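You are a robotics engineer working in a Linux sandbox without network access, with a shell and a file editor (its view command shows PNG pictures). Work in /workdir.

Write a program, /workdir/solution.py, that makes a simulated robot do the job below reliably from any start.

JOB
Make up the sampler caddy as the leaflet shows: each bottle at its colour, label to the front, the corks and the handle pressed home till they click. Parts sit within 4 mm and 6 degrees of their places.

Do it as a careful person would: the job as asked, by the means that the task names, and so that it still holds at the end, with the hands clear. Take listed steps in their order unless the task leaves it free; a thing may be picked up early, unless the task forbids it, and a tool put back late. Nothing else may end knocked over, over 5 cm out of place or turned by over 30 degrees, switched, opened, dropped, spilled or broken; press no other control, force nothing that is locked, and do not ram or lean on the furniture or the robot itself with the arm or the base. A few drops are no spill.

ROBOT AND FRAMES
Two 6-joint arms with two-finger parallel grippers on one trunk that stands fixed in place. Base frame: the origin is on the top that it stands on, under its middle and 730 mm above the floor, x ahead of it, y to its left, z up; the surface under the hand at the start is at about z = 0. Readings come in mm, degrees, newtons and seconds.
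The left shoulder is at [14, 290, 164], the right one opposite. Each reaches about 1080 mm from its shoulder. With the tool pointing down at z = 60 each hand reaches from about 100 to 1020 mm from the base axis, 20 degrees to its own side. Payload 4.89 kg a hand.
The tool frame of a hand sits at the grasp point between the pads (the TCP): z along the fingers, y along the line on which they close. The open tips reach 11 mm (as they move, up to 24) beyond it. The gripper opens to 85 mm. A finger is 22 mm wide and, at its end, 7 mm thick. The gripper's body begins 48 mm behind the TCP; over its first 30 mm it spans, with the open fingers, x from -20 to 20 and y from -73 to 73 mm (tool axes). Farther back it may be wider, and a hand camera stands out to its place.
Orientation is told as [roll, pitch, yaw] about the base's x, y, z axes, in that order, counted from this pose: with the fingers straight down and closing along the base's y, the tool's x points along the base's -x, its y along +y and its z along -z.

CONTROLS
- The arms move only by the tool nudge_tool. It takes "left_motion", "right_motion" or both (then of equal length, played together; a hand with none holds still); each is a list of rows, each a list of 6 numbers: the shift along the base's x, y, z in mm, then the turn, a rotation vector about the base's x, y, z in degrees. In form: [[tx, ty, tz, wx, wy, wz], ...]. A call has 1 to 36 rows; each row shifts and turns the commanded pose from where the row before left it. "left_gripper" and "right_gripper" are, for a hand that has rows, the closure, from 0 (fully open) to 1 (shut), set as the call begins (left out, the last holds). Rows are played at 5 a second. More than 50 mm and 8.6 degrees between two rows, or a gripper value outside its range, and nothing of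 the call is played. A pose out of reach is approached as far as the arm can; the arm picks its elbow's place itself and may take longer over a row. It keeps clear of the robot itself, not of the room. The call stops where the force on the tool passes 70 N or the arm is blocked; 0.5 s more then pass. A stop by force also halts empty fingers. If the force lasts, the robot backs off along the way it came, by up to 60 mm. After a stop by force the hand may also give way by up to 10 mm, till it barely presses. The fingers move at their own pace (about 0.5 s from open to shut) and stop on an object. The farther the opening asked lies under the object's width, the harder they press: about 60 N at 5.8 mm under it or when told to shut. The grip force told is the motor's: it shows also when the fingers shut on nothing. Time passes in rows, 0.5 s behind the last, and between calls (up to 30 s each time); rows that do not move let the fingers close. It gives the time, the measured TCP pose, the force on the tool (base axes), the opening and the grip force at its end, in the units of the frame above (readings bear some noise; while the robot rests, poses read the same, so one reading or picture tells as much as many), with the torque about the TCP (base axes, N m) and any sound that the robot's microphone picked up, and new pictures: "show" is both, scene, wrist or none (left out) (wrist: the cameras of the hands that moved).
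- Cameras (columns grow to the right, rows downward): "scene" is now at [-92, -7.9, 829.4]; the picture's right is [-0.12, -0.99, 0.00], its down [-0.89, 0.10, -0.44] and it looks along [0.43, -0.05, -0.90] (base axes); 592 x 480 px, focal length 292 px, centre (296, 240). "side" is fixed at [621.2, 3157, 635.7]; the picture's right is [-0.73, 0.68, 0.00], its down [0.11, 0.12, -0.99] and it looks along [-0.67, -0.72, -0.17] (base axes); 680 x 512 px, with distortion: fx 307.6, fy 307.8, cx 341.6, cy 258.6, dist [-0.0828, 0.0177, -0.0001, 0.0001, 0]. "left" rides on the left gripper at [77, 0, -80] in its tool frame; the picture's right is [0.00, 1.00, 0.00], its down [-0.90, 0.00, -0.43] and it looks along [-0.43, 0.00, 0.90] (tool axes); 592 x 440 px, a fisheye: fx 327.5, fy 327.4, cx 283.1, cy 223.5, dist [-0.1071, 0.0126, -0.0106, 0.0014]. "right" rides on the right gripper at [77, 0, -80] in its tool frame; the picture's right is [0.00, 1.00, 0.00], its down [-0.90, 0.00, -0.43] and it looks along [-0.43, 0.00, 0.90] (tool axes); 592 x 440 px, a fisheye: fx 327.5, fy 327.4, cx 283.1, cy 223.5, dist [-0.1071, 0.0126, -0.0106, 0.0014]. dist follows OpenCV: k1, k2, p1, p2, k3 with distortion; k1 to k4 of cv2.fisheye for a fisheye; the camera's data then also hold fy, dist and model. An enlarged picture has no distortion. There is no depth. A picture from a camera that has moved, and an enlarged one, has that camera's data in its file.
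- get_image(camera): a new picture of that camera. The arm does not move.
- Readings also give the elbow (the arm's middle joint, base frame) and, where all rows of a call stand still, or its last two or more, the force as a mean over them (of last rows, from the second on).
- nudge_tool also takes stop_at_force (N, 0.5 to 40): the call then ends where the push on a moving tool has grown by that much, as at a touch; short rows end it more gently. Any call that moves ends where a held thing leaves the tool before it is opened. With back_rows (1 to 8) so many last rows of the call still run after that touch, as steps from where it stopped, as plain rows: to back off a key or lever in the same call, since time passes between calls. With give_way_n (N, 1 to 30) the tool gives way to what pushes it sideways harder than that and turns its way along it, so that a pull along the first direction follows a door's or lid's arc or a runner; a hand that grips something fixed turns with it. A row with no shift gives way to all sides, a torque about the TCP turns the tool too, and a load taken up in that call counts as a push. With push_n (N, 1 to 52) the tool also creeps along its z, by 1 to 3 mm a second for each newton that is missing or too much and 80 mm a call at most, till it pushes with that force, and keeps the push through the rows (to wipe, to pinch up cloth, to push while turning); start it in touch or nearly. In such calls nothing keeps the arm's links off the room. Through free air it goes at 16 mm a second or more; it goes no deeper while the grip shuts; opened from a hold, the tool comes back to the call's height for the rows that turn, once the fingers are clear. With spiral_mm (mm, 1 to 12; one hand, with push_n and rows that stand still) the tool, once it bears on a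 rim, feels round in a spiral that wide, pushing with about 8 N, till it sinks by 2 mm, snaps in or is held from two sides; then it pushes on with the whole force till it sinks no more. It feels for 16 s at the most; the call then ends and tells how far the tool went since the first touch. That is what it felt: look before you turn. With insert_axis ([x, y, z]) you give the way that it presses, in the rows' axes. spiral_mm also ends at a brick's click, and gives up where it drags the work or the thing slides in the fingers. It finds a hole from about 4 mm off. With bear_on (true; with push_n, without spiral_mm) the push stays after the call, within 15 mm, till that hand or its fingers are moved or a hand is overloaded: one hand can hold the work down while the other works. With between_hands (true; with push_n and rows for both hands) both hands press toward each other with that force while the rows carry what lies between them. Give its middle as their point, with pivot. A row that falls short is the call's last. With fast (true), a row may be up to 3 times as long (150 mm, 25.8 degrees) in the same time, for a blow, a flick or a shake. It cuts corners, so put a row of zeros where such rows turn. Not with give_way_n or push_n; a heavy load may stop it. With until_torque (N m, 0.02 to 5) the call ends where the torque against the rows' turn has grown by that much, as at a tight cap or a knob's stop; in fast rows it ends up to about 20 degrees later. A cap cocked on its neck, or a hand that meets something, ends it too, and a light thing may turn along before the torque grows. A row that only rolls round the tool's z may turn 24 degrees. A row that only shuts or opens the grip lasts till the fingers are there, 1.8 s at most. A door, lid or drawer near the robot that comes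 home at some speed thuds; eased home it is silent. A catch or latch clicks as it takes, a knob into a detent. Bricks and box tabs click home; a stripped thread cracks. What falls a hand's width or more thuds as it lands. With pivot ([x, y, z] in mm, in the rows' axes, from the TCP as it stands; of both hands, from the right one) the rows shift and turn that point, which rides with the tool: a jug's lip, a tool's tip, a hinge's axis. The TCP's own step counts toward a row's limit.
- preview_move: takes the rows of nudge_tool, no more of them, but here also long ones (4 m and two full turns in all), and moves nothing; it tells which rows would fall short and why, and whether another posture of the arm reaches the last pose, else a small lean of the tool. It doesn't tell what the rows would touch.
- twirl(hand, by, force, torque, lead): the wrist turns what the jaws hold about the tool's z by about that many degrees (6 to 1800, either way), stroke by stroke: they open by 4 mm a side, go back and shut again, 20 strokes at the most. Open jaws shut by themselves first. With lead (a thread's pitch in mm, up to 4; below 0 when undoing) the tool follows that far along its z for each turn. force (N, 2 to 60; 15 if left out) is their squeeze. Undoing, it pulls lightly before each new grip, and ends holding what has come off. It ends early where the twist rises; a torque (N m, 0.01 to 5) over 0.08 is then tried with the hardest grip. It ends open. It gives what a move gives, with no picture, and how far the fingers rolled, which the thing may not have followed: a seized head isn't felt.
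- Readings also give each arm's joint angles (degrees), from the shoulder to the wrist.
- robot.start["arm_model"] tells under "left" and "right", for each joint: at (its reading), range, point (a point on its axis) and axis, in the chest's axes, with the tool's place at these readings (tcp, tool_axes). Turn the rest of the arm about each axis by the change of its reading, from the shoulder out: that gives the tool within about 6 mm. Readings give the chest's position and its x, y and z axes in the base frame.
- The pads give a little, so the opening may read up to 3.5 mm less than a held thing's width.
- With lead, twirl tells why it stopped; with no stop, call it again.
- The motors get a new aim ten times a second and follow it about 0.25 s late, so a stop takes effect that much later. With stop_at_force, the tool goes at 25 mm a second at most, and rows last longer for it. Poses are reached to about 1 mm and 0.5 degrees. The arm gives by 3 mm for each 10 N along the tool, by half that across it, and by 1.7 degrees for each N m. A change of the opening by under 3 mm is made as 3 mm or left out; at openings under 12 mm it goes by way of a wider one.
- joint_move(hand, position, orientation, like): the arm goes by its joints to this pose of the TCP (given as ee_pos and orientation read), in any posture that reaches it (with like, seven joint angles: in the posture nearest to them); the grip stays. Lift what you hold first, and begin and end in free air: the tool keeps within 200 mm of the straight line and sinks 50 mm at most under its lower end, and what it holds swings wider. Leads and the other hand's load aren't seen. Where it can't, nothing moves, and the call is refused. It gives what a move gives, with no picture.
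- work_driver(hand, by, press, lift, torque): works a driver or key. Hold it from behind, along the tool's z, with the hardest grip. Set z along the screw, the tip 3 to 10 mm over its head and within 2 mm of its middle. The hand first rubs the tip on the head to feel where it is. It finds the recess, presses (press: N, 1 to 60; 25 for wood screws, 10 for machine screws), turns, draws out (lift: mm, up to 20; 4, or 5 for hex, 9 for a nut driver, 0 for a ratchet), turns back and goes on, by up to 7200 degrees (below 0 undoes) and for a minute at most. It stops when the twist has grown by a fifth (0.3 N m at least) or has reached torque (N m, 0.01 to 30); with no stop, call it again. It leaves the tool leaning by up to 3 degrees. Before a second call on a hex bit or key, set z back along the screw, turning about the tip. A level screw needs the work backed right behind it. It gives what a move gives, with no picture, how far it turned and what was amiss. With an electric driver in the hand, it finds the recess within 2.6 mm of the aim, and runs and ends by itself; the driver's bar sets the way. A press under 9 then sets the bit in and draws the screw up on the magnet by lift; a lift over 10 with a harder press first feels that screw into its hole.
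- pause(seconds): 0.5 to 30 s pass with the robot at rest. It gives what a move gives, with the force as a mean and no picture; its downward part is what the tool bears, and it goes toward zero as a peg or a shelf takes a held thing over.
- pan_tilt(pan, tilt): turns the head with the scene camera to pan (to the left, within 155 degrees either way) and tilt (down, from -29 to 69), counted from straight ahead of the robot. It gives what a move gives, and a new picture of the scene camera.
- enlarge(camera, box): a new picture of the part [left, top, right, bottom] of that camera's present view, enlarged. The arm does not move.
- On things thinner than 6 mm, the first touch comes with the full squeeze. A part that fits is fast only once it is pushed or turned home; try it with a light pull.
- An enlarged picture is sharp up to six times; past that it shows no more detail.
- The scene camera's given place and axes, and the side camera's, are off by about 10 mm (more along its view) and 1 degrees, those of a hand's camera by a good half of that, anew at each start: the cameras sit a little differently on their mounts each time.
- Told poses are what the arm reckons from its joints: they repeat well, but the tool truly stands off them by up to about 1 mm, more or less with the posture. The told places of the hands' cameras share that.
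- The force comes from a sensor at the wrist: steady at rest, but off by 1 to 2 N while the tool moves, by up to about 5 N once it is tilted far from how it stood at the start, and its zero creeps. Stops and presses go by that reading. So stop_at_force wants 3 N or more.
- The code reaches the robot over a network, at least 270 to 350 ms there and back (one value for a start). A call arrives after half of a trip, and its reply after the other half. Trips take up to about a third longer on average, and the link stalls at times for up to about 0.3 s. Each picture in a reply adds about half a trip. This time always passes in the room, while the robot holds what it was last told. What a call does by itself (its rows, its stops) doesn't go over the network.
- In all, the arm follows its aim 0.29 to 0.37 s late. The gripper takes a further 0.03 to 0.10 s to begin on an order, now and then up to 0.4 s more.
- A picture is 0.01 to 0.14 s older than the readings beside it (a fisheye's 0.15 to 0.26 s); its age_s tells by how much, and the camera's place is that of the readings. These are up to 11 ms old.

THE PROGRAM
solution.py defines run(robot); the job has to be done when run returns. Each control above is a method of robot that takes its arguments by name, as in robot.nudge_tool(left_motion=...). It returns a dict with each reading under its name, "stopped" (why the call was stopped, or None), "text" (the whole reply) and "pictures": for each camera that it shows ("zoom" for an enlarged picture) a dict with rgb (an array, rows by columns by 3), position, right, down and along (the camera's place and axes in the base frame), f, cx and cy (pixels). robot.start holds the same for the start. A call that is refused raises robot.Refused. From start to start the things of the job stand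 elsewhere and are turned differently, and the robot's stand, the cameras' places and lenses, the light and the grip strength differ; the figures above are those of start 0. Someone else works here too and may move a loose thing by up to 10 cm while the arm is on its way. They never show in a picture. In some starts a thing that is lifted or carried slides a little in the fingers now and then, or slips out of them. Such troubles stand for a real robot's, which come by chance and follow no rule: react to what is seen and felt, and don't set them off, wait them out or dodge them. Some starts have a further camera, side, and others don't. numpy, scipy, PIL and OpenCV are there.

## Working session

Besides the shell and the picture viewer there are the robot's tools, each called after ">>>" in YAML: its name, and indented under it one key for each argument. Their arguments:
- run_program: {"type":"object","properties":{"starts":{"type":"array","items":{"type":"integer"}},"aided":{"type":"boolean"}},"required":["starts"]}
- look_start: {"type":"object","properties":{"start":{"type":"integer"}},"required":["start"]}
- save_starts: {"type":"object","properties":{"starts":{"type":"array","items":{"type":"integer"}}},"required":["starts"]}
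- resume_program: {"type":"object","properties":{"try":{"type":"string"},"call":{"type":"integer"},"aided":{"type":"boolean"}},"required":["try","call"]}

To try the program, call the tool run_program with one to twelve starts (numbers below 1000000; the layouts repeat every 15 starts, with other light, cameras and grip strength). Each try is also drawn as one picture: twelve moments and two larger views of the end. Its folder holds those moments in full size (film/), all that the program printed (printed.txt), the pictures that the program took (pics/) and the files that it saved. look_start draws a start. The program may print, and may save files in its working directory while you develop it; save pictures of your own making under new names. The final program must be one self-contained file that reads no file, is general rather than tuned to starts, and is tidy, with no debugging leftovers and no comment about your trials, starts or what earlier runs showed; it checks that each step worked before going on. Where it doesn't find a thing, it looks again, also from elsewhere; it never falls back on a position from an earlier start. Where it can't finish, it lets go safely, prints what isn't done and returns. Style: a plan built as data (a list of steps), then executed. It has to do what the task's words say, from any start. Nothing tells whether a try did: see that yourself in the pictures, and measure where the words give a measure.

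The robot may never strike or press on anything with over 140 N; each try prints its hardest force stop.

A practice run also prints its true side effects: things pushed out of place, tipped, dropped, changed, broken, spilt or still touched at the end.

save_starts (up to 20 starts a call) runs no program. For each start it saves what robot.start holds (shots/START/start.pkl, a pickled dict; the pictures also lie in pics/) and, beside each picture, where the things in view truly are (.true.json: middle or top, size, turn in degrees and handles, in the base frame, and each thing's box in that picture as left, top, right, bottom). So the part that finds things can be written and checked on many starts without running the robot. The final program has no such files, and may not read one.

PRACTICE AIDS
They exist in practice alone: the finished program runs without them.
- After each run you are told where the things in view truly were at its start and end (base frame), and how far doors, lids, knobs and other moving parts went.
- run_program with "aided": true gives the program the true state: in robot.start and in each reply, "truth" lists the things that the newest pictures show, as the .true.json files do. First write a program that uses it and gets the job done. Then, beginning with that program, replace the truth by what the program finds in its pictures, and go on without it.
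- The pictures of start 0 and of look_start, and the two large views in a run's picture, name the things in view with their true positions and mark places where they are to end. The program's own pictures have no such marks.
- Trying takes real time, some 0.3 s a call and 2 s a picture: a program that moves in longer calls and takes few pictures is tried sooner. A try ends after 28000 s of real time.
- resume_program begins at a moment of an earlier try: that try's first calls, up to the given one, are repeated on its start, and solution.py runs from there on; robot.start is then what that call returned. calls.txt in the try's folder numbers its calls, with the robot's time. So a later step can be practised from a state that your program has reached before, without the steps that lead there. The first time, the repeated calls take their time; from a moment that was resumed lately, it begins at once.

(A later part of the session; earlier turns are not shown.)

```bash
cd /workdir && cat src/50_find.py src/55_scene.py
```

```text
# ---------------------------------------------------------------- finding parts

CELL = 2.0
BARE_TABLE = ((-0.01, -0.04), (0.02, 0.06))


def chroma(logs):
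    red, green, blue = np.moveaxis(logs, -1, 0)
    return np.stack([red - green, (red + green) / 2 - blue], -1)


def hue(shade):
    """Grows from red by way of yellow and green to blue."""
    return heading(shade) % 360


def shades_of(view):
    return chroma(np.log(cv2.GaussianBlur(view.rgb, (0, 0), 1).astype(np.float32) + 4))


def white_of(views):
    """A camera's colour cast: the commonest shade near grey, which is the table's."""
    shades, white = np.vstack([shades_of(view)[20:280:3, 60:530:3].reshape(-1, 2) for view in views]), np.zeros(2)
    for radius in (0.25, 0.2, 0.15, 0.1, 0.1, 0.1):
        distances = np.linalg.norm(shades - white, axis=1)
        white = np.median(shades[distances <= max(radius, distances.min())], axis=0)
    return white


def likeness(shades, tint):
    """From 0 to 1, how near white-balanced shades are to those between a tint's palest and deepest."""
    (pale, deep), shades = np.multiply(tint, (2, 1)), shades * (2, 1)
    share = np.clip((shades - pale) @ (deep - pale) / np.square(deep - pale).sum(), 0, 1)
    nearest = pale + share[..., None] * (deep - pale)
    miss = np.linalg.norm(shades - nearest, axis=-1) / (0.035 + 0.065 * np.linalg.norm(nearest, axis=-1))
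    return (1 / (1 + miss ** 4)).astype(np.float32)


def uncovered(view):
    """A mask of the pixels that show the room rather than the gripper."""
    mask = view.lens.inside(np.dstack(np.meshgrid(*map(np.arange, view.lens.size))), 6).astype(np.float32)
    back = inverse(CAMERA @ view.mount.pose)
    for low, high in view.gripper.boxes:
        corners = view.lens.pixels(apply(back, lattice(*zip(low - 2, high + 2))))
        cv2.fillConvexPoly(mask, cv2.convexHull(np.clip(corners, -3000, 3000).astype(np.int32)), 0)
    return mask


class TopView:
    """Whole pictures merged into maps of level planes; only what lies in such a plane is sharp in its map."""

    def __init__(self, views, low, high):
        self.views, self.low = views, np.array(low, float)
        xs, ys = (np.arange(a, b, 5 * CELL) + 2 * CELL for a, b in zip(low, high))
        self.grid = lattice(xs, ys, (0,)).reshape(len(xs), len(ys), 3)
        self.masks = [uncovered(view) for view in views]
        self.shades = np.array([shades_of(view) for view in views]) - white_of(views)

    def merge(self, height, images, convert):
        total, weights = 0, 0.03
        for view, mask, image in zip(self.views, self.masks, images):
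            local = apply(inverse(view.camera()), self.grid + height * EZ)
            steep = ((view.camera()[2, 3] - height) / np.linalg.norm(local, axis=2)) ** 3
            maps = cv2.resize(np.dstack([view.lens.pixels(local), steep]), None, fx=5, fy=5)
            weight = view.sample(mask, maps[..., :2]) * maps[..., 2]
            total, weights = total + weight * convert(view.sample(image, maps[..., :2])), weights + weight
        return total / weights

    def paint(self, height, tint):
        return self.merge(height, likeness(self.shades, tint), lambda image: image)

    def edges(self, height):
        """Complex numbers: their angle is twice that of the edge's normal, their size is its distinctness."""
        def field(image):
            slope = cv2.Scharr(image, -1, 0, 1, scale=1 / 32) + 1j * cv2.Scharr(image, -1, 1, 0, scale=1 / 32)
            return np.square(slope).sum(2) / (np.square(np.abs(slope)).sum(2) + 0.04 ** 2)
        return self.merge(height, [view.log for view in self.views], field)

    def bare_spots(self):
        bare = cv2.blur(self.paint(0, BARE_TABLE), (41, 41))[::20, ::20]
        return self.low + np.argwhere(bare > 0.8) * 20 * CELL

    def candidates(self, name, stance, count):
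        """The likeliest poses, well apart, of a part that rests in this stance, each with its score."""
        def gather(image, cells, offsets):
            steps = np.rint(offsets[:, :2] / CELL).astype(int)
            return image[tuple(np.clip(cells[:, k, None] + steps[:, k], 0, image.shape[k] - 1) for k in (0, 1))]

        kind, _, *tint = KIT[name]
        stance = shifted(stance, apply(stance, kind.cores[0]) * (-1, -1, 0))
        shape, eye = kind.shape, apply(inverse(stance), (0, 0, 5000))
        points, spans = shape.outline(eye), unit(shape.spans) @ stance[:3, :3].T
        level = ~shape.hides(eye, points) & (np.abs(spans[:, 2]) < 0.4) & ~shape.facing.any(1)
        points, spans, cores = apply(stance, points[level]), spans[level], apply(stance, kind.cores)
        storeys = np.round(points[:, 2] / 8)
        layers = [(self.edges(points[layer, 2].mean()), points[layer], spans[layer])
                  for layer in storeys == np.unique(storeys)[:, None] if layer.mean() > 0.08]
        paint = self.paint(cores[:, 2].mean(), tint)
        cells = np.argwhere(cv2.dilate(paint, np.ones((5, 5))) > 0.4)
        yaws = np.arange(0, 180 if stance[2, 2] > 0.9 else 360, np.degrees(3.5 / np.abs(points[:, :2]).max()))
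        best, turns = np.zeros(len(cells)), np.zeros(len(cells))
        for yaw in yaws:
            axes = turn(EZ, yaw).T
            colour = gather(paint, cells, cores @ axes).mean(1)
            good = np.flatnonzero(colour > 0.3)
            score = sum((gather(field, cells[good], at @ axes) @ np.conj(np.square(along @ axes @ (1j, -1, 0)))).real
                        for field, at, along in layers)
            score *= np.minimum(colour[good], 0.8) / sum(len(at) for _, at, _ in layers)
            turns[good[score > best[good]]] = yaw
            best[good] = np.maximum(best[good], score)
        middle = apply(stance, (0, 0, kind.height / 2)) @ (1, 1j, 0)
        middles, found = cells @ (CELL, CELL * 1j) + middle * np.exp(1j * np.radians(turns)), []
        while len(found) < count and best.max(initial=0) > 0.08:
            k = best.argmax()
            found.append((best[k], upright(*(self.low + cells[k] * CELL), 0, turns[k]) @ stance))
            best[np.abs(middles - middles[k]) < 12] = 0
        return found


def tint_shown(view, part, others):
    """How well the picture has the part's colour where the part should be; 1 if all of that is hidden."""
    cores = apply(view.place(part), part.kind.cores)
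    cores = cores[view.clear(cores, others, part)]
    if not len(cores):
        return 1.0
    shades = view.sample(shades_of(view), view.lens.pixels(cores)) - view.hand.white
    return float(likeness(shades, KIT[part.name][2:]).mean())


def print_detail(sight, part, side, others):
    """Pixels for each mm of this side's print; 0 if it is turned away or hidden."""
    place, points = sight.place(part) @ upright(0, 0, 0, side), np.vstack(part.kind.prints)
    ray = inverse(place)[:3, 3] - points.mean(0)
    if -unit(ray)[1] < 0.2 or not sight.clear(apply(place, points), others, part).all():
        return 0.0
    return -unit(ray)[1] * sight.lens.focal[0] / np.linalg.norm(ray)


def print_colours(view, part, side):
    place = view.place(part) @ upright(0, 0, 0, side)
    return np.array([view.sample(view.log, view.lens.pixels(apply(place, patch))).mean(0) for patch in part.kind.prints])


def print_contrast(view, part, side):
    return float(np.linalg.norm(np.diff(print_colours(view, part, side), axis=0), axis=1).min())


def bottle_spin(view, bottle):
    """By how much a held bottle is turned about its axis from its pose, going by its shoulder's front edge."""
    strip = lattice(np.linspace(-14, 14, 29), np.arange(-20.5, -14, 0.12), (SHOULDER,)).reshape(29, -1, 3)
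    strip = strip[view.clear(apply(view.place(bottle), strip[:, 27]))]
    if len(strip) < 15:
        return 0.0
    spins, sharpness = np.arange(-15, 15.1, 0.5), []
    for spin in spins:
        image = view.sample(view.log, view.lens.pixels(apply(view.place(bottle) @ upright(0, 0, 0, spin), strip)))
        sharpness.append(np.square(np.diff(image.mean(0), axis=0)).sum())
    spin = spins[np.argmax(sharpness)]
    return spin if abs(spin) > 1.2 and max(sharpness) > 2.6 * np.median(sharpness) else 0.0


# ---------------------------------------------------------------- what is where

TABLE = ((0, -560), (620, 560))
SURVEY = [  # the camera's aim on the table, its distance, the tool's yaw and pitch
    ((270, 130), 440, 0, 30), ((280, 290), 420, 55, -3), ((280, 290), 400, 130, -3), ((330, -60), 440, -20, 10),
    ((320, -270), 400, -90, 0), ((320, -330), 380, -30, 0), ((320, -330), 380, -130, 0)]
CALIBRATION = [(-130, 230, (0, 10, 20)), (-45, 310, (25, 15, 35)), (40, 220, (-10, 5, 20)), (125, 250, (15, 0, 30))]
PRINTED = 0.2


def camera_at(target, distance, yaw, pitch):
    """The tool pose at which the camera looks at target from that distance."""
    axes = pointing_down(yaw, pitch)
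    return frame(target - axes @ (CAMERA[:3, 3] + distance * CAMERA[:3, 2]), axes)


class Scene:
    """Finds the parts with the hands' cameras and keeps track of them. One hand works at a time."""

    def __init__(self, robot):
        self.robot, self.hands, self.hand = robot, [Hand(robot, "left"), Hand(robot, "right")], None
        self.parts, self.caddy, self.bottle_for = [], None, {}
        self.overview, self.surveys, self.bare, self.refuted = [], 0, [], []

    def known(self):
        return [part for part in self.parts if not (part.missing or part.seat is not None and self.caddy.missing)]

    def park(self, hand):
        hand.travel(hand.pose_at(np.array([-5.0 * hand.side, 400, 600, 0, 0, 0])))

    def use(self, hand):
        if self.hand is not hand:
            self.park(self.hands[hand is self.hands[0]])
            self.hand = hand

    def free_opening(self):
        return FULL_OPENING if self.hand.load is None else None

    def survey(self):
        """Whole pictures of the table, from other sides each time."""
        self.use(self.hands[0])
        views, swing = [], (0, 25, -25)[self.surveys % 3]
        self.surveys += 1
        for spot, distance, yaw, pitch in SURVEY:
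            poses = [camera_at(np.r_[spot, 0], distance, yaw + change, pitch) for change in (swing, 0, -swing - 15)]
            poses = [shifted(pose, (0, 0, max(0, self.hand.safe_height(pose) - pose[2, 3]))) for pose in poses]
            with contextlib.suppress(Fault):
                self.hand.travel_to_any([pose for pose in poses if self.hand.strain(pose) < 5], self.free_opening())
                views.append(self.hand.look())
        if not views:
            raise Fault("the table cannot be looked at")
        return views

    def look_from_best(self, middle, distance, worth, points=None):
        """A picture of a spot from the reachable tool pose that is worth most."""
        hand, options = self.hand, []
        for extra, yaw, pitch in itertools.product((0, 70, 140), AROUND, (-20, -5, 10, 25, 45, 60)):
            pose = camera_at(middle, distance + extra, yaw, pitch)
            corners = apply(pose, np.vstack([HAND_CORNERS, -TOOL_LENGTH * EZ]))
            over_leaflet = (corners[:, 0] < 430) | (corners[:, 2] > OVER_LEAFLET)
            if pose[2, 3] >= hand.safe_height(pose) and over_leaflet.all() and hand.strain(pose) < 12:
                way = np.abs(hand.posture(pose) - hand.posture(hand.pose)) @ (6, 1, 1, 2, 2, 2) / 1000
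                options.append((hand.strain(pose) + way - worth(pose), pose))
        hand.travel_to_any([pose for _, pose in sorted(options, key=lambda pair: pair[0])[:12]], self.free_opening())
        return hand.look(points, 20)

    def look_round(self, middle, distance, points=None):
        """Three pictures of a spot, from well apart."""
        views = []

        def worth(pose):
            ray = (pose @ CAMERA)[:3, 3] - middle
            novelty = min([40] + [angle_between(ray, view.camera()[:3, 3] - middle) for view in views])
            return novelty / 5 - abs(angle_between(ray, EZ) - 22) / 12 - np.linalg.norm(ray) / 150

        for _ in range(3):
            views.append(self.look_from_best(middle, distance, worth, points))
        return views

    def spot(self, top, name, stances, count):
        """The parts of this name that a top view suggests, beside those known; the likeliest first."""
        twins, found = [part.middle() for part in self.known() if part.name == name and part.hand is None], []
        for stance in stances:
            for score, pose in top.candidates(name, stance, count + len(twins) + 2):
                part = Part(name, pose, stance)
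                spin = 160 / np.abs(part.shape.points - (0, 0, part.kind.height / 2)).max()
                search(top.views, part, [3, 3, 0, 0, 0, spin], self.known(), 1.0)
                refine(top.views, [part], [(part, part.pose, [2, 2, 0.3, 0.05, 0.05, spin])], self.known(), (1.2, 0.7))
                doubts = sum(other == name and np.linalg.norm(at - part.middle()) < 10 for other, at in self.refuted)
                found.append((score * support(top.views, part, self.known(), (0, 1), 1.0) * 0.5 ** doubts, part))
        chosen = []
        for merit, part in sorted(found, key=lambda pair: -pair[0]):
            others = twins + [other.middle() for other in chosen if other.stands() == part.stands()]
            if merit > 0.03 and all(np.linalg.norm(part.middle() - other) > 27 for other in others):
                print('   spot', name, '%.3f' % merit, part.middle(), part.pose[2, 2:], note_error(part, top.views))  # dev
                chosen.append(part)
        return chosen[:count]

    def inspect(self, part):
        """Measure a part's whole pose from close by. False if it is not there after all."""
        views = self.look_round(part.middle(), 230, part.points())
        tilt = 1 if part.stands() else 6
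        search(views, part, [4, 4, 5, tilt, tilt, 4], self.known())
        refine(views, [part], [(part, part.pose, [3, 3, 3, tilt / 2, tilt / 2, 3])], self.known(), (2, 1.2, 0.6, 0.3, 0.2))
        quality = support(views, part, self.known(), (0, 1), 0.7)
        note_fit('inspect', views[-1], part, quality, self)  # dev
        if quality < 0.5:
            self.refuted.append((part.name, part.middle()))
        return quality >= 0.5

    def seek(self, name, near, stances):
        """Look for a part round where it was, then all over the table."""
        if not self.hand.calibrated:
            self.use(self.hands[0])
        for place in ([] if near is None else [near[:2]]) + [None]:
            if place is None:
                top = TopView(self.survey(), *TABLE)
            else:
                top = TopView(self.look_round(np.r_[place, 0], 370), place - 230, place + 230)
            for part in self.spot(top, name, stances, 2):
                if self.inspect(part):
                    part.home = part.pose
                    self.parts.append(part)
                    return part
        raise Fault(f"the {name} cannot be found")

    def fetch(self, name, stances=()):
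        """A loose part of this name, its place known."""
        loose = [part for part in self.parts if part.name == name and part.seat is None]
        missing = [part for part in loose if part.missing]
        if loose and not missing:
            return loose[0]
        found = self.seek(name, missing[0].middle() if missing else None, KIT[name][0].stances + list(stances))
        self.parts = [part for part in self.parts if part not in missing[:1]]
        return found

    def lose(self, part, why):
        part.missing = True
        raise Fault(f"the {part.name} {why}")

    def find_front(self, part):
        """Turn a part's pose so that its printed side is in front. Gives a close picture of that side."""
        def odds(side):
            detail, view = max(((print_detail(view, part, side, self.known()), view) for view in self.overview),
                               key=lambda pair: pair[0])
            return print_contrast(view, part, side) if detail > 0.2 else PRINTED / 2

        def worth(pose):
            return 30 * min(print_detail(Sight(self.hand, pose, self.hand.lens), part, side, self.known()), 0.6)

        print('   odds', part.name, np.array([odds(side) for side in part.kind.sides]))  # dev
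        for side in sorted(part.kind.sides, key=odds, reverse=True):
            view = self.look_from_best(part.middle(), 240, worth, part.points())
            if not self.fit_resting(view, part, 5, 0.5):
                self.lose(part, "is not where it was")
            print('   side', side, '%.2f %.2f' % (print_detail(view, part, side, self.known()), print_contrast(view, part, side)))  # dev
            if print_detail(view, part, side, self.known()) > 0.3 and print_contrast(view, part, side) > PRINTED:
                part.pose, part.blank = part.pose @ upright(0, 0, 0, side), False
                note_fit('front', view, part, 0, self)  # dev
                return view
        self.lose(part, "shows no print")

    def calibrate(self, hand):
        """Measure how the camera sits on the hand, from pictures of the caddy at several turns of the wrist."""
        self.use(hand)
        caddy, views = self.caddy, []
        middle = apply(caddy.pose, (0, 0, 60))
        azimuth, before = hand.posture(camera_at(middle, 250, 0, 0))[0], caddy.pose
        for spin, distance, pitches in CALIBRATION:
            poses = [camera_at(middle, distance + extra, azimuth + spin, pitch) for extra in (0, 60) for pitch in pitches]
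            poses = [pose for pose in poses if pose[2, 3] > hand.safe_height(pose) - 25]
            with contextlib.suppress(Fault):
                hand.travel_to_any(sorted(poses, key=lambda pose: round(min(hand.strain(pose), 99))), FULL_OPENING)
                views.append(hand.look(caddy.points(), 25))
        freedom = [(caddy, caddy.pose, [5, 5, 0.2, 0.05, 0.05, 2]), (hand.mount, np.eye(4), [5, 5, 5, 0.6, 0.6, 0.6])]
        freedom += [(view.slack, np.eye(4), [0.3, 0.3, 0.3, 0.05, 0.05, 0.05]) for view in views]
        refine(views, [caddy], freedom, self.known(), (7, 5, 4, 3, 2, 1, 0.5, 0.3, 0.2))
        print('mount', untwist(hand.mount.pose), np.array([support([v], caddy, self.known(), (0, 1)) for v in views]))  # dev
        if len(views) < 3 or min(support([view], caddy, self.known(), (0, 1)) for view in views) < 0.55:
            hand.mount.pose, caddy.pose = np.eye(4), before
            hand.handicap *= 3
            self.lose(caddy, "does not look the same from all sides")
        hand.calibrated, hand.white = True, white_of(views)
        self.overview += views
        self.follow_caddy()

    def find_caddy(self):
        self.parts, self.overview = [], self.survey()
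        self.parts = self.spot(TopView(self.overview, *TABLE), "caddy", CADDY.stances, 1)
        if not self.parts:
            raise Fault("the caddy cannot be found")
        self.caddy = self.parts[0]
        self.calibrate(self.hand)

    def read_colours(self):
        """Find the caddy's front, and match the bottles to the fields of its strip in the order of their hues."""
        self.regain_caddy()
        hues = [hue(shade) for shade in chroma(print_colours(self.find_front(self.caddy), self.caddy, 0))]
        bottles = sorted((name for name in KIT if KIT[name][0] is BOTTLE), key=lambda name: hue(KIT[name][3]))
        self.bottle_for = {CELLS[k]: name for k, name in zip(np.argsort(hues), bottles)}
        print('   hues', np.array(hues), self.bottle_for)  # dev

    def take_stock(self):
        top = TopView([view for view in self.overview if view.lens.fisheye is not None], *TABLE)
        self.bare = top.bare_spots()
        for name, (kind, count, *_) in KIT.items():
            if kind is not CADDY:
                self.parts += self.spot(top, name, kind.stances[:1], count)

    def regain_caddy(self):
        """If the caddy has gone missing, find it again, with all that is in it."""
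        if not self.caddy.missing:
            return
        before, hand = self.caddy.pose, self.hand
        self.caddy = self.fetch("caddy")
        if self.caddy.pose[:3, 0] @ before[:3, 0] < 0:
            self.caddy.pose = self.caddy.pose @ upright(0, 0, 0, 180)
        self.follow_caddy()
        if self.bottle_for:
            self.find_front(self.caddy)
            self.follow_caddy()
        self.use(hand)

    def follow_caddy(self):
        for part in self.parts:
            if part.seat is not None:
                part.pose = self.caddy.pose @ part.seat

    def best_fit(self, view, part, poses, sigma, axes, spreads=(0.8, 0.4, 0.25)):
        """Leave a part at that one of these poses which the picture bears out best; the first has a head start."""
        fits = []
        for pose in poses:
            part.pose = pose
            refine([view], [part], [(part, pose, sigma)], self.known(), spreads)
            fits.append((support([view], part, self.known(), axes), part.pose))
        quality, part.pose = fits[int(np.argmax([fit[0] + 0.1 * (k == 0) for k, fit in enumerate(fits)]))]
        if len(poses) > 2: print('     fits', ' '.join('%02d' % (100 * f[0]) for f in fits))  # dev
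        return quality

    def fit_resting(self, view, part, reach, needed):
        """Correct a resting part's place by up to reach. False if the picture does not show it there."""
        before, spin = part.pose, 0 if part.kind is CORK and part.stands() else reach * 0.6
        search([view], part, [reach, reach, 0, 0, 0, spin], self.known())
        freedom = [(part, part.pose, [3, 3, 0.1, 0.03, 0.03, 0.01 + spin]),
                   (view.slack, np.eye(4), [0.05, 0.05, 0.4, 0.02, 0.02, 0.02])]
        refine([view], [part], freedom, self.known())
        quality = support([view], part, self.known())
        note_fit('rest', view, part, quality, self, before)  # dev
        if quality < needed:
            part.pose = before
        return quality >= needed

    def track_caddy(self, view, reach):
        """Keep to the caddy's pose unless the picture shows that it has moved. False if it is not seen nearby."""
        caddy, before = self.caddy, self.caddy.pose
        search([view], caddy, [reach, reach, 0, 0, 0, reach * 0.6], self.known())
        self.best_fit(view, caddy, [before, caddy.pose], [0.6, 0.6, 0.1, 0.03, 0.03, 0.4], (0, 1), (1.2, 0.6, 0.3, 0.2))
        self.follow_caddy()
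        yokes = [part for part in self.parts if part.kind is YOKE and part.seat is not None]
        quality = max([support([view], caddy, self.known())]
                      + [support([view], yoke, self.known(), tolerance=1) for yoke in yokes])
        note_fit('track', view, caddy, quality, self, before)  # dev
        if quality < 0.6:
            caddy.pose = before
            self.follow_caddy()
        return quality >= 0.6

    def fit_held(self, view, part, knocked=False):
        """Keep to the pose that a part was taken in, unless the picture shows that it has slid or turned."""
        before, hand = part.pose, part.hand
        sigma = [0.35, 0.5, 0.35, 0.7, 0.3, 1]
        if part.kind is BOTTLE and part.stands() and not part.blank:
            part.hold(hand, part.pose @ upright(0, 0, 0, bottle_spin(view, part)))
        if part.kind is HANDLE:
            legs = [apply(part.world(), [(x, -22, PIN), (x, 22, PIN)]) for x in (-PIN_X, PIN_X)]
            close = hand.look(max(legs, key=lambda leg: leg[0] @ hand.pose[:3, 0]), 10)
            rolls = [before @ part.pivot @ twist([0, 0, 0, roll, 0, 0]) @ inverse(part.pivot)
                     for roll in sorted(range(-12, 13), key=abs)]
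            self.best_fit(close, part, rolls, [0.35, 0.5, 0.35, 0.5, 0.3, 0.5], (3,))
            note_fit('roll', close, part, 0, self, before)  # dev
            sigma[3] = 0.3
        drops = [shifted(part.pose, -drop * view.tool[2, :3]) for drop in np.arange(0, 25, 1.5)]
        quality = self.best_fit(view, part, drops, sigma, (0, 2, 4))
        part.hold(hand, part.pose)
        if knocked or quality < 0.45:
            poses = [part.pose]
            for start in (before, part.pose):
                part.pose = start
                search([view], part, [5, 0.6, 5, 1, 12, 2], self.known())
                refine([view], [part], [(part, part.pose, [2, 0.4, 2, 0.5, 2, 1])], self.known())
                poses.append(part.pose)
            quality = self.best_fit(view, part, poses, sigma, (0, 2, 4))
            part.hold(hand, part.pose)
        note_fit('held', view, part, quality, self, before)  # dev
```

```bash
cd /workdir && cat src/60_job.py
```

```text
# ---------------------------------------------------------------- the job

CORK_SEAT, HANDLE_SEAT = FLOOR + BOTTLE_HEIGHT - STEM + 1.5, POST + YOKE_THICK - PIN + 1
PLAN = [
    ("find_caddy",), ("read_colours",), ("take_stock",),
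    *[("fit", "divider", x, FLOOR) for x in (-PITCH, 0, PITCH)],
    *[("fit", "bottle", x, FLOOR) for x in CELLS],
    ("fit", "yoke", 0, POST),
    *[(action, "cork", x, CORK_SEAT) for x in CELLS for action in ("fit", "press")],
    ("fit", "handle", 0, HANDLE_SEAT), ("press", "handle", 0, HANDLE_SEAT),
]
TRIES = 6


def backed_off(pose, distance):
    return shifted(pose, -distance * pose[:3, 2])


def awkwardness(tool):
    """A cost for a tool that leans far; its fingers have to close about level."""
    return 10 * max(0, 0.75 + tool[2, 2]) if tool[2, 2] < -0.4 and abs(tool[2, 1]) < 0.25 else np.inf


def grips(part):
    """The ways to take a part as it rests: (cost, the tool's pose in the part's frame, the width between the pads)."""
    kind, options = part.kind, []
    if part.stands():
        width, tips, yaws = kind.grip
        for yaw, pitch in itertools.product(yaws, (0, 15, 25, 35, -15)):
            axes, lean = pointing_down(yaw, pitch), np.sin(np.radians(pitch))
            end = turn(EZ, yaw) @ (-9 * lean, 0, tips + 11 * abs(lean))
            cost = (pitch / 22) ** 2 + (pitch < 0) * 0.5 + (kind is BOTTLE) * ((yaw - 90) / 25) ** 2
            options.append((cost, frame(end - fingertip(width) * axes[:, 2], axes)))
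    else:
        width, pads, yaws = kind.side_grip
        pitches = (35, 45, 55, 65, 135, -35, -45, -55, -65, -135)
        for spin, yaw, pitch in itertools.product(kind.sides or kind.symmetry, yaws, pitches):
            axes = pointing_down(yaw, pitch)
            options.append((0, upright(0, 0, 0, spin) @ frame(pads - (fingertip(width) - 10) * axes[:, 2], axes)))
    for cost, grip in options:
        tool = part.pose @ grip
        if awkwardness(tool) < np.inf:
            lowest = apply(tool, lattice((-11, 11), (-width / 2, width / 2), (fingertip(width),)))[:, 2].min()
            raised = shifted(tool, (0, 0, max(0, part.ground() + 0.8 - lowest)))
            yield cost + awkwardness(tool), inverse(part.pose) @ raised, width


class Job(Scene):
    """The steps of the plan. Each checks its own result and raises Fault if it has to be tried again."""

    def clash(self, tool, opening, part):
        """A cost for the hand coming too near to the table or to other parts."""
        shape = gripper_shape(opening)
        shape.solid((20, -28, -115), (102, 28, -60))
        shape.solid((-45, -45, -290), (45, 45, -110))
        points = np.vstack([other.points() for other in self.parts if other is not part])
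        gap = min(shape.distance(apply(inverse(tool), points)).min(), apply(tool, HAND_CORNERS[4:])[:, 2].min() - BOARD)
        return max(0, 7 - gap) ** 2 / 3

    def resting_places(self, part):
        """Poses, each with a cost, in which a part could be left on the bare table; standing is best."""
        if part.kind is HANDLE:
            return [(0, part.home)]
        others = np.vstack([other.points()[:, :2] for other in self.parts if other is not part])
        bases = np.array([hand.base[:2] for hand in self.hands] + [(0, 0)])
        room = 40 + np.abs(part.shape.points[:, :2]).max()
        spots = [spot for spot in self.bare if spot[0] < 400 and np.linalg.norm(bases - spot, axis=1).min() > 170
                 and np.linalg.norm(others - spot, axis=1).min() > room]
        spots.sort(key=lambda spot: np.linalg.norm(spot - (240, 80)))
        stances = [(0, np.eye(4))]
        if part.kind is CORK:
            stances += [(8, fallen(EX, 90, 14.4)[0] @ upright(0, 0, 0, spin)) for spin in AROUND]
        return [(cost, upright(*spot, 0, yaw) @ stance) for spot in spots[:12:2] for yaw in AROUND
                for cost, stance in stances]

    def ways_to(self, goals, hand, part, grip, width):
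        """The goals that the hand can bring a part to with this grip, each with a cost."""
        for cost, goal in goals:
            end = goal @ grip
            cost += awkwardness(end) + (part.kind is CORK) * (end[:3, 1] @ self.caddy.pose[:3, 0]) ** 2
            if cost < 50:
                cost += hand.strain(end) + hand.strain(shifted(end, (0, 0, 50)))
            if cost < 50:
                yield cost + self.clash(end, width + 10, part), goal

    def choose(self, part, goals):
        """The hand, grip, width and goal that suit the arm best, and that the robot says it can reach."""
        options = []
        for hand, (cost, grip, width) in itertools.product(self.hands, list(grips(part))):
            tool = part.pose @ grip
            spin = hand.posture(tool)[5]
            cost += hand.handicap + hand.strain(tool) + hand.strain(backed_off(tool, 55))
            if cost < 50:
                cost += self.clash(tool, width + 24, part) + abs(hand.posture(hand.pose)[5] - spin) / 600
                ways = [(cost + extra + abs(hand.posture(goal @ grip)[5] - spin) / 400, hand, grip, width, goal)
                        for extra, goal in self.ways_to(goals, hand, part, grip, width)]
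                options += sorted(ways, key=lambda option: option[0])[:2]
        for cost, hand, grip, width, goal in sorted(options, key=lambda option: option[0])[:24]:
            self.use(hand)
            tool, load = part.pose @ grip, apply(inverse(grip), part.shape.points)
            way = hand.route(hand.aim, backed_off(tool, 55))[::3] + [tool] * 2 + hand.route(tool, goal @ grip, load)
            if hand.reaches(way):
                print('choose', part.name, round(cost, 2), hand.name, Rotation.from_matrix(grip[:3, :3] @ DOWN).as_euler('ZYX', degrees=True).round(), goal[:3, 3])  # dev
                return hand, grip, width, goal
        raise Fault(f"there is no way to take the {part.name}")

    def pick(self, part, goals):
        """Take a part so that it can be brought to one of the goals, and give that goal."""
        hand, grip, width, goal = self.choose(part, goals)
        if not hand.calibrated:
            self.calibrate(hand)
        opening = width + 24
        if not hand.approach(backed_off(part.pose @ grip, 55), opening):
            self.lose(part, "has something in the way")
        if not self.fit_resting(hand.look(part.points(), 20), part, 6, 0.65 if part.stands() else 0.5):
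            self.lose(part, "is not where it was")
        tool = part.pose @ grip
        if not hand.creep([(backed_off(tool, 10), 5), (tool, 5 if part.stands() else 2), (tool, 5)], 6):
            if apart(hand.pose, tool)[0] > (2 if part.stands() else 8):
                hand.move(backed_off(tool, 55))
                self.lose(part, "has something in the way")
            hand.rise(1)
        hand.fingers(0)
        if abs(hand.opening - width) > 2.5:
            hand.fingers(opening)
            hand.move(backed_off(tool, 55))
            self.lose(part, "was missed by the fingers")
        error = untwist(inverse(hand.pose) @ tool)
        print('  grasp error', error, hand.opening, hand.reply[hand.name + '_grip_force'])  # dev
        error[[1, 3] if part.kind is BOTTLE and part.stands() else [1, 3, 5]] = 0
        part.home, part.width = part.pose if part.stands() else part.home, width
        part.hold(hand, twist(error) @ inverse(grip))
        part.firm = part.pose  # dev
        hand.heard.clear()
        return goal

    def check_hold(self, part):
        if abs(part.hand.opening - part.width) > 3:
            part.leave(part.world())
            self.lose(part, "has slipped out")

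    def release(self, part, pose):
        hand = part.hand
        hand.fingers(part.width + 10)
        part.leave(pose)
        hand.move(backed_off(hand.aim, 45), 20)

    def set_down(self, part):
        """Leave the held part on the table, to be looked at and taken afresh."""
        hand, grip = part.hand, inverse(part.pose)
        ways = sorted(self.ways_to(self.resting_places(part), hand, part, grip, part.width), key=lambda way: way[0])
        goal = next((goal for _, goal in ways[:12] if hand.reaches(hand.route(hand.aim, goal @ grip))), part.home)
        print('  set down', part.name, goal[:3, 3], [round(w[0], 1) for w in ways[:3]])  # dev
        if hand.approach(shifted(goal @ grip, (0, 0, 35)), lift=25):
            self.check_hold(part)
            self.fit_held(hand.look(part.points(), 20), part)
            tool = goal @ inverse(part.pose)
            hand.creep([(shifted(tool, (0, 0, 25)), 4), (shifted(tool, (0, 0, 6)), 4), (shifted(tool, (0, 0, -8)), 1.5)], 4)
        self.check_hold(part)
        print('  down at', row(goal, part.world()), hand.force)  # dev
        self.release(part, part.world())
        part.missing = True

    def carrying(self, part, seat, height):
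        """The tool pose that holds the part over its seat with its foot at this height."""
        goal = self.caddy.pose @ seat
        return shifted(goal, (0, 0, height - goal[2, 3])) @ inverse(part.pose)

    def bring(self, part, seat, lift, knocked):
        """Carry the part over the caddy, to where the camera sees both, and check on both."""
        hand = part.hand

        def worth(tool):
            seen = Sight(hand, tool, hand.lens).visible(self.caddy, self.known())[1]
            return min(seen.sum(), 170) - 0.3 * apart(tool, above)[0] - 20 * hand.strain(tool)

        for _ in range(3):
            above = self.carrying(part, seat, hand.clearance)
            offsets = lattice((0, -40, 40), (0, -55, 55), (0,)) @ turn(EZ, heading(above[:3, 0])).T
            hand.travel_to_any(sorted((shifted(above, offset) for offset in offsets), key=worth, reverse=True), lift=lift)
            self.check_hold(part)
            view, lift = hand.look(np.vstack([self.caddy.points(), part.points()]), 15), 0
            self.fit_held(view, part, knocked)
            if self.track_caddy(view, 8):
                return
            self.caddy.missing = True
            self.regain_caddy()
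        raise Fault("the caddy cannot be made out")

    def insert(self, part, seat, spiral):
        """Lower the held part into its seat. True if it comes to bear there and nowhere higher."""
        hand, kind, bottom = part.hand, part.kind, seat[2, 3]
        clear_of_post = shifted(seat, seat[:3, 3] * (-0.035 * (kind is BOTTLE), 0, 0))
        arrived = hand.approach(self.carrying(part, clear_of_post, kind.entry + 14))
        self.check_hold(part)
        cell = apply(self.caddy.pose @ upright(seat[0, 3], 0, 40), lattice((-45, 45), (-30, 30), (0,)))
        view = hand.look(np.vstack([part.points(), cell]), 15)
        self.fit_held(view, part)
        if not arrived or kind in (DIVIDER, BOTTLE) and not self.track_caddy(view, 2):
            return False
        hand.settle(self.carrying(part, seat, kind.entry + 5))
        heights = [(kind.entry - 6, 1.5), (min(kind.entry - 7, bottom + 5), 5), (bottom - 4, 1.5)]
        hand.creep([(self.carrying(part, seat, height), step) for height, step in heights], 4.5)
        print('  depth %.1f' % (part.world()[2, 3] - bottom), hand.force)  # dev
        self.check_hold(part)
        if abs(part.world()[2, 3] - bottom) > 3:
            self.fit_held(hand.look(np.vstack([part.points(), cell]), 15), part)
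        if bottom + 3 < part.world()[2, 3] < kind.entry + 1.5 and spiral:
            hand.push(8, 4, spiral_mm=spiral)
            print('  SPIRAL %.1f' % (part.world()[2, 3] - bottom), hand.force)  # dev
            if bottom + 3 < part.world()[2, 3] < kind.entry - 8:
                hand.creep([(shifted(hand.aim, (0, 0, bottom - 4 - part.world()[2, 3])), 2)], 4.5)
                print('  depth after %.1f' % (part.world()[2, 3] - bottom), hand.force)  # dev
        self.check_hold(part)
        return abs(part.world()[2, 3] - bottom) < 3

    def put(self, part, seat):
        """Seat the held part, let go, and look whether it has stayed."""
        hand, entry = part.hand, part.kind.entry
        for attempt, spiral in enumerate((0, 0, 0, 2.5, 0) if part.kind is HANDLE else (2.5, 2.5, 4.5)):
            self.bring(part, seat, max(5, entry + 8 - part.world()[2, 3]) if attempt else 25, attempt > 0)
            if self.insert(part, seat, spiral):
                break
        else:
            hand.rise(entry + 8 - part.world()[2, 3])
            raise Fault(f"the {part.name} does not go in")
        self.release(part, self.caddy.pose @ seat)
        part.seat, part.clicked = seat, hand.heard_click()
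        view = hand.look(self.caddy.points(), 15)
        self.caddy.missing = not self.track_caddy(view, 3)
        print('  tint %.2f' % tint_shown(view, part, self.known()))  # dev
        if tint_shown(view, part, self.known()) < 0.12:
            part.seat = None
            self.lose(part, "is not seen in its seat")

    def nearest_seat(self, pose, part, slot):
        seats = [slot @ upright(0, 0, 0, spin) for spin in part.kind.symmetry]
        return min(seats, key=lambda seat: apart(pose, self.caddy.pose @ seat)[1])

    def stand_up(self, part):
        """Set a fallen part upright on the table; one that lies on its head takes two turns."""
        for _ in range(3):
            self.pick(part, self.resting_places(part))
            self.set_down(part)
            part = self.fetch(part.name)
            if part.stands():
                return part
        raise Fault(f"the {part.name} does not stay upright")

    def fit(self, name, x, z):
        """Put a part into its slot in the caddy, unless it has dropped right into it."""
        name, slot = self.bottle_for[x] if name == "bottle" else name, upright(x, 0, z)
        self.regain_caddy()
        part = self.fetch(name, standing(z))
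        if not part.stands() and part.kind is not HANDLE:
            part = self.stand_up(part)
        if part.blank:
            self.find_front(part)
        seat = self.nearest_seat(part.pose, part, slot)
        distance, angle = apart(part.pose, self.caddy.pose @ seat)
        if distance < 3 and angle < (16 if part.kind is CORK else 5):
            part.seat = seat
        else:
            goals = [(0, self.caddy.pose @ slot @ upright(0, 0, 0, spin)) for spin in part.kind.symmetry]
            self.put(part, self.nearest_seat(self.pick(part, goals), part, slot))
        for hand in self.hands:
            hand.clearance = max(hand.clearance, z + part.kind.height + 15)

    def press(self, name, x, z):
        """Push a seated part home with the shut fingers, harder each time, till it clicks."""
        part = next(part for part in self.parts if part.seat is not None and np.allclose(part.seat[:3, 3], (x, 0, z)))
        if part.clicked:
            return
        self.regain_caddy()
        hand, top = self.hand, apply(part.pose, (0, 0, part.kind.height + fingertip(0)))
        yaws = heading(-hand.pose[:3, 0]) + np.array([0, 90, -90, 180])
        hand.travel_to_any([frame(top + 14 * EZ, pointing_down(yaw)) for yaw in yaws], 0)
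        tool = frame(top, hand.aim[:3, :3])
        hand.heard.clear()
        touched = not hand.creep([(shifted(tool, (0, 0, 5)), 4), (shifted(tool, (0, 0, -6)), 2)], 4)
        print('  touch %.1f' % (hand.pose[2, 3] - top[2]), hand.heard)  # dev
        for force in (22, 38, 52, 52):
            if touched and not hand.heard_click():
                hand.push(force, 4)
                print('  push', force, '%.1f' % (hand.pose[2, 3] - top[2]), hand.heard)  # dev
        hand.move(shifted(tool, (0, 0, 20)), 10)
        part.clicked = hand.heard_click()
        if not part.clicked:
            self.caddy.missing = True
            raise Fault(f"the {name} did not click")

    def empty_hand(self):
        part = self.hand and self.hand.load
        if part:
            self.hand.fingers(0)
            with contextlib.suppress(Fault):
                self.check_hold(part)
            if not part.missing:
                self.set_down(part)

    def perform(self, step):
        for _ in range(TRIES):
            try:
                self.empty_hand()
                getattr(self, step[0])(*step[1:])
                return True
            except (Fault, self.robot.Refused) as fault:
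                print(f"{describe(step)}: {fault}")
        return False

    def withdraw(self):
        """Let go of what is still held, as low as it gets, and take the hands away."""
        for hand in self.hands:
            with contextlib.suppress(Fault, self.robot.Refused):
                if hand.load:
                    self.use(hand)
                    self.empty_hand()
            with contextlib.suppress(Fault, self.robot.Refused):
                if hand.load:
                    hand.creep([(shifted(hand.aim, (0, 0, -hand.load.points()[:, 2].min() - 8)), 4)], 4)
                    self.release(hand.load, hand.load.world())
                if hand is self.hand:
                    self.park(hand)


def describe(step):
    return step[0].replace("_", " ") + (f" the {step[1]} at {step[2]:.0f} mm" if step[1:] else "")


def run(robot):
    job = Job(robot)
    done = len(list(itertools.takewhile(job.perform, PLAN)))
    job.withdraw()
    print("Not done: " + "; ".join(map(describe, PLAN[done:])) if PLAN[done:] else "The caddy is made up.")
```

```bash
cd /workdir && cat devhooks.py && cat f3.py && cat sv.py && cat dev.py && cat pr.sh && cat ed.py && cat build.py && ls runs
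```

```text
# dev hooks
import pickle, time
np.set_printoptions(precision=2, suppress=True, linewidth=200)
LOG = dict(views=[], fits=[], truth={})
TRUTH = {}
NAMES = {'sampler caddy': 'caddy', 'caddy divider': 'divider', 'neck yoke': 'yoke', 'wood topped cork': 'cork', 'caddy handle': 'handle',
         'lemon sampler bottle': 'lemon bottle', 'melon sampler bottle': 'melon bottle', 'pistachio sampler bottle': 'pistachio bottle', 'aniseed sampler bottle': 'aniseed bottle'}
def kind_of(name):
    return dict(caddy=CADDY, divider=DIVIDER, yoke=YOKE, cork=CORK, handle=HANDLE, bottle=BOTTLE)[name.split()[-1]]
def things(truth):
    if truth is None: return []
    if isinstance(truth, dict): truth = truth.get('things', sum([v if isinstance(v, list) else v.get('things', []) for v in truth.values() if isinstance(v, (list, dict))], []))
    return [t for t in truth if t['name'] in NAMES]
def note_call(hand, chunk, options):
    r = hand.reply
    extra = {k: v for k, v in r.items() if k not in ('text', 'pictures', 'truth', 'stopped', 'clock') and not k.startswith(('left', 'right', 'chest', 'head', 'stopped'))}
    touch = 'changed by as much' in (r['stopped'] or '')
    if extra or not touch and (r['stopped'] or apart(hand.pose, chunk[-1])[0] > 3 and 'push_n' not in options):
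        print('   [%.0f]' % r['clock'], hand.name, 'at', hand.pose[:3, 3], 'off', row(hand.pose, chunk[-1]), 'f', hand.force, 'w', hand.opening, (r['stopped'] or '')[:160], extra)
    LOG['clock'] = r['clock']; LOG.setdefault('calls', []).append({k: v for k, v in r.items() if k not in ('pictures', 'truth', 'text')})
def note_view(view, reply):
    pic = reply['pictures'].get('zoom') or reply['pictures'][view.hand.name]
    view.index = len(LOG['views']); view.truth = things(reply.get('truth'))
    LOG['views'].append(dict(pic={**pic, 'rgb': cv2.imencode('.jpg', pic['rgb'], [cv2.IMWRITE_JPEG_QUALITY, 97, cv2.IMWRITE_JPEG_SAMPLING_FACTOR, cv2.IMWRITE_JPEG_SAMPLING_FACTOR_444])[1]}, tool=view.tool, w=view.hand.opening, hand=view.hand.name, mount=view.mount.pose.copy(), truth=view.truth, clock=LOG.get('clock')))
    for t in view.truth:
        seen = TRUTH.setdefault('seen', [])
        if np.linalg.norm(view.tool[:3, 3] - t['centre']) > 90 or view.hand.opening > 44:
            if not any(u['name'] == t['name'] and np.linalg.norm(np.subtract(u['centre'], t['centre'])) < 4 and abs(wrap(u['yaw'] - t['yaw'])) < 5 for u in seen):
                seen.append(t)
                if view.index > 6 and not (abs(t['centre'][1] + 60) < 170 and t['tilt'] < 3 and NAMES[t['name']] != 'caddy'): print('     NEW PLACE', t['name'], t['centre'], t['yaw'], 'tilt', t['tilt'])
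    TRUTH['last'] = view.truth
    TRUTH.setdefault('all', []).extend(view.truth)
def nearest_truth(part, truth):
    middle = apply(part.world(), (0, 0, part.kind.height / 2))
    c = [t for t in truth if NAMES[t['name']] == part.name]
    return min(c, key=lambda t: np.linalg.norm(middle - t['centre'])) if c else None
def note_fit(tag, view, part, quality, job, before=None):
    t = nearest_truth(part, view.truth); w = part.world(); s = ''
    if t:
        s = 'vs truth %s yaw %.1f tilt %s' % (apply(w, (0, 0, part.kind.height / 2)) - t['centre'], wrap(heading(w[:, 0]) - t['yaw'], 360 if part.kind in (BOTTLE, CADDY) else 180), t['tilt'])
    if t and tag == 'held':
        e = apply(part.hand.pose @ part.firm, (0, 0, part.kind.height / 2)) - t['centre']
        if np.abs(e).max() > 1.8: s += ' SLIDE %s' % -e
    print('  [%.0f] v%d %s %s q=%.2f' % (LOG.get('clock', 0), view.index, tag, part.name, quality), w[:3, 3], '' if before is None else 'moved %s' % part.away_from(before), s)
    LOG['fits'].append(dict(view=view.index, tag=tag, name=part.name, pose=part.pose.copy(), held=part.hand is not None, q=quality, before=before, firm=getattr(part, 'firm', None), slack=view.slack.pose.copy(),
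                            others=[(p.name, p.pose.copy(), p.hand is not None) for p in job.known() if p is not part]))
def note_error(part, views):
    t = nearest_truth(part, [t for v in views for t in v.truth])
    return '' if t is None else 'vs truth %s' % (part.middle() - t['centre'])
def note_end():
    pickle.dump(LOG, open('log.pkl', 'wb'))
_run = run
def run(robot):
    try: _run(robot)
    finally: note_end()
from sv import *
import time
class S(Scene):
    def __init__(s): s.parts=[]; s.caddy=None; s.refuted=[]
import builtins
for r in (sys.argv[1:] or RUNS[6:]):
    L,views,parts=survey(r); s=S(); t0=time.time(); P=builtins.print; builtins.print=lambda *a:None
    s.overview=views+[L.view(i,views[0].mount) for i in range(7,11)]
    s.parts=s.spot(TopView(survey(r,False)[1],*TABLE),'caddy',CADDY.stances,1); s.caddy=s.parts[0]
    e=np.linalg.norm(s.caddy.pose[:2,3]-[p for p in parts if p.name=='caddy'][0].pose[:2,3])
    s.caddy.pose=[p for p in parts if p.name=='caddy'][0].pose
    s.take_stock(); builtins.print=P
    out=' '.join('%s %.1f'%(p.name[:3],min(np.linalg.norm(p.pose[:2,3]-q.pose[:2,3]) for q in parts if q.name==p.name)) for p in s.parts[1:])
    print(r[9:],'%.0fs'%(time.time()-t0),len(s.parts),'caddy %.1f'%e,out,'bare',len(s.bare))
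    o=''
    for p in s.parts:
        if p.kind.sides:
            q=[q for q in parts if q.name==p.name][0]; k0=round(wrap(heading(q.pose[:,0])-heading(p.pose[:,0]))/90)*90
            o+=' |'
            for side in p.kind.sides:
                d,v=max(((print_detail(v,p,side+k0,s.known()),v) for v in s.overview),key=lambda x:x[0])
                o+=' %02d'%(100*print_contrast(v,p,side+k0)) if d>.2 else ' --'
    print('      ',o)
from dev import *
NAMES = {'sampler caddy': 'caddy', 'caddy divider': 'divider', 'neck yoke': 'yoke', 'wood topped cork': 'cork', 'caddy handle': 'handle',
         'lemon sampler bottle': 'lemon bottle', 'melon sampler bottle': 'melon bottle', 'pistachio sampler bottle': 'pistachio bottle', 'aniseed sampler bottle': 'aniseed bottle'}
RUNS=sorted(os.path.basename(os.path.dirname(f)) for f in glob.glob('/workdir/runs/01[12]_*/log.pkl'))
def true_parts(views):
    parts=[]
    for v in views:
        for t in v.truth:
            n=NAMES[t['name']]; k=kind_of(n); p=upright(t['centre'][0],t['centre'][1],k.stances[0][2,3],t['yaw'])
            if not any(q.name==n and np.linalg.norm(q.pose[:3,3]-p[:3,3])<20 for q in parts): parts.append(Part(n,p,k.stances[0]))
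    return parts
def survey(run,calibrated=True):
    L=Log(run); n=7 if run[:3]>='012' else 6
    m=[v['mount'] for v in L.log['views'] if v['hand']=='left'][-1]
    mount=Body(pose=m.copy() if calibrated else np.eye(4))
    views=[L.view(i,mount) for i in range(n)]
    return L,views,true_parts(views)
import pickle, glob, sys, os
from mont import mont
for _f in sorted(glob.glob('/workdir/src/*.py')):
    exec(compile(open(_f).read(),_f,'exec'))
np.set_printoptions(precision=2,suppress=True,linewidth=170)
note_error=lambda *a:''
class FakeHand:
    def __init__(s,pose,opening=85,mount=None): s.pose,s.opening,s.mount=pose,opening,mount or Body()
def logview(l,mount=None):
    return View(l['pic'],FakeHand(frame(l['p'],l['R']),l.get('w',85),mount))
def draw(view,bodies,others=(),scale=1,tol=0.5,gr=False):
    im=cv2.cvtColor(view.rgb,cv2.COLOR_RGB2BGR); im=cv2.resize(im,None,fx=scale,fy=scale,interpolation=cv2.INTER_CUBIC)
    for e in edges_of([view],bodies,others,3):
        near=np.abs(e.offsets)<np.maximum(tol*e.scale,1.0)[:,None]; ok=(e.strength*near).max(1)>0
        for p,n,o in zip(e.pixels,e.normals,ok):
            t=np.array([-n[1],n[0]])*2; q=lambda x:tuple(int(v) for v in np.rint(((x+.5)*scale-.5)*16))
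            cv2.line(im,q(p-t),q(p+t),(0,255,0) if o else (0,0,255),1,cv2.LINE_AA,4)
    return im
def measure(views,build,dims,bodies,freedom,free_dims,others=(),spreads=(2,1.5,1,.7,.5,.3,.2,.15,.15),sig=3.):
    """fit dims of a shape together with poses"""
    memo=[]; orig=Shape.pieces; state={'k':0}
    def pieces(self,length):
        if state['k']>=len(memo): memo.append(orig(self,length))
        state['k']+=1; return memo[state['k']-1]
    def make(d):
        state['k']=0; Shape.pieces=pieces
        try: return build(**d)
        finally: Shape.pieces=orig
    d0=dict(dims); dims=dict(dims)
    prior=np.r_[np.concatenate([1/np.square(s) for _,_,s in freedom]),np.full(len(free_dims),1/sig**2)]
    for spread in spreads:
        sh=make(dims)
        for b in bodies: b.shape=sh
        alts=[make({**dims,k:dims[k]+.05}) for k in free_dims]
        found=edges_of(views,bodies,others,3*spread+1); slopes=[]
        for e in found:
            parts=[e.jacobian(b) for b,_,_ in freedom]; pl=e.view.place(e.body); eye=inverse(pl)[:3,3]
            ex=[((a.outline(eye)[e.index]-e.points)*20*(e.slope@pl[:3,:3])).sum(1)[:,None] for a in alts]
            slopes.append(np.hstack([np.zeros((e.count,6)) if p is None else p for p in parts]+ex))
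        away=np.r_[np.concatenate([b.away_from(x) for b,x,_ in freedom]),[dims[k]-d0[k] for k in free_dims]]
        step=np.zeros(len(prior))
        for _ in range(8):
            N=np.diag(prior); pull=-prior*away
            for e,s in zip(found,slopes):
                o,w=e.match(s@step,spread); w=w/(.36+(.15*e.scale)**2); N+=s.T@(s*w[:,None]); pull+=s.T@(w*o)
            step=np.linalg.solve(N,pull)
        for k,(b,_,_) in enumerate(freedom): b.step(step[6*k:6*k+6])
        for k,s in zip(free_dims,step[6*len(freedom):]): dims[k]+=s
    sd=np.sqrt(np.diag(np.linalg.inv(N)))[6*len(freedom):]
    print('  '.join(f'{k}={dims[k]:.2f}({s:.2f})' for k,s in zip(free_dims,sd)))
    for b in bodies: b.shape=make(dims)
    return dims
def kind_of(name):
    return dict(caddy=CADDY, divider=DIVIDER, yoke=YOKE, cork=CORK, handle=HANDLE, bottle=BOTTLE)[name.split()[-1]]
class Log:
    def __init__(s,run):
        s.dir=glob.glob(f'/workdir/runs/{run:03d}_*')[0] if isinstance(run,int) else f'/workdir/runs/{run}'; s.log=pickle.load(open(s.dir+'/log.pkl','rb')); s.fits=s.log['fits']; s.n=len(s.log['views'])
    def view(s,i,mount=None):
        l=s.log['views'][i]; pic={**l['pic'],'rgb':cv2.imdecode(l['pic']['rgb'],1)}
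        v=View(pic,FakeHand(l['tool'],l['w'],mount or Body(pose=l['mount'].copy()))); v.truth=l['truth']; v.index=i; return v
    def fit(s,k):
        f=s.fits[k]; v=s.view(f['view']); v.slack.pose=f['slack'].copy()
        def mk(n,p,h):
            q=Part(n,p.copy()); q.blank=False
            if h: q.sunk=0; q.hand=v.hand; q.pivot=inverse(q.pose)@frame((0,0,12))
            return q
        return v,mk(f['name'],f['pose'],f['held']),[mk(*o) for o in f['others']]
    def find(s,view,tag=None,name=None):
        return [k for k,f in enumerate(s.fits) if f['view']==view and tag in (None,f['tag']) and name in (None,f['name'])]
    def show(s,views,out='tmp/a.png',cols=3,scale=1,plain=False):
        ims=[]
        for i in views:
            ks=s.find(i); v=s.view(i); im=cv2.cvtColor(v.rgb,cv2.COLOR_RGB2BGR)
            if ks and not plain:
                fs=[s.fit(k) for k in ks]; v=fs[-1][0]; bodies=list({p.name:p for _,p,_ in fs}.values())
                im=draw(v,bodies,[o for o in fs[-1][2] if not any(o.name==b.name and np.allclose(o.pose,b.pose,atol=12) for b in bodies)])
            cv2.putText(im,str(i),(5,22),0,.8,(255,255,255),2); ims.append(im)
        mont(ims,out,cols,scale)
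#!/bin/bash
grep -v '^left\|^right\|^chest\|^head\|^clock\|^survey\|^parts\|^calib' runs/$1/printed.txt | sed 's/stopped in row/row/; s/; the commanded pose is now the measured one//; s/it sank and bears again, or is held from two sides/SANK/; s/the left tool went since the first touch/went/; s/  */ /g' | cut -c1-${2:-170}
def sub(p,*pairs):
    p='/workdir/'+p; s=open(p).read()
    for a,b in pairs:
        assert s.count(a)==1,(p,a,s.count(a)); s=s.replace(a,b)
    open(p,'w').write(s)
def cut(p,a,b,new):
    p='/workdir/'+p; s=open(p).read(); i=s.index(a); j=s.index(b,i) if b else len(s); open(p,'w').write(s[:i]+new+s[j:])
import glob,sys
final='final' in sys.argv
text=''.join(open(f).read() for f in sorted(glob.glob('/workdir/src/*.py')))
if final: text=''.join(l for l in text.splitlines(True) if not l.rstrip().endswith('# dev'))
else: text+=open('/workdir/devhooks.py').read()+''.join(open(f).read() for f in sys.argv[1:])
open('/workdir/solution.py','w').write(text); compile(text,'solution.py','exec'); print(len(text.splitlines()),'lines')
002_start0
003_start0
004_start0
005_start0
006_start0
007_start0
008_start0
009_start0
010_start0
011_start1
011_start12
011_start2
011_start5
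011_start6
011_start7
012_start16
012_start17
012_start18
012_start19
012_start21
012_start23
012_start24
012_start25
012_start26
012_start28
012_start29
```

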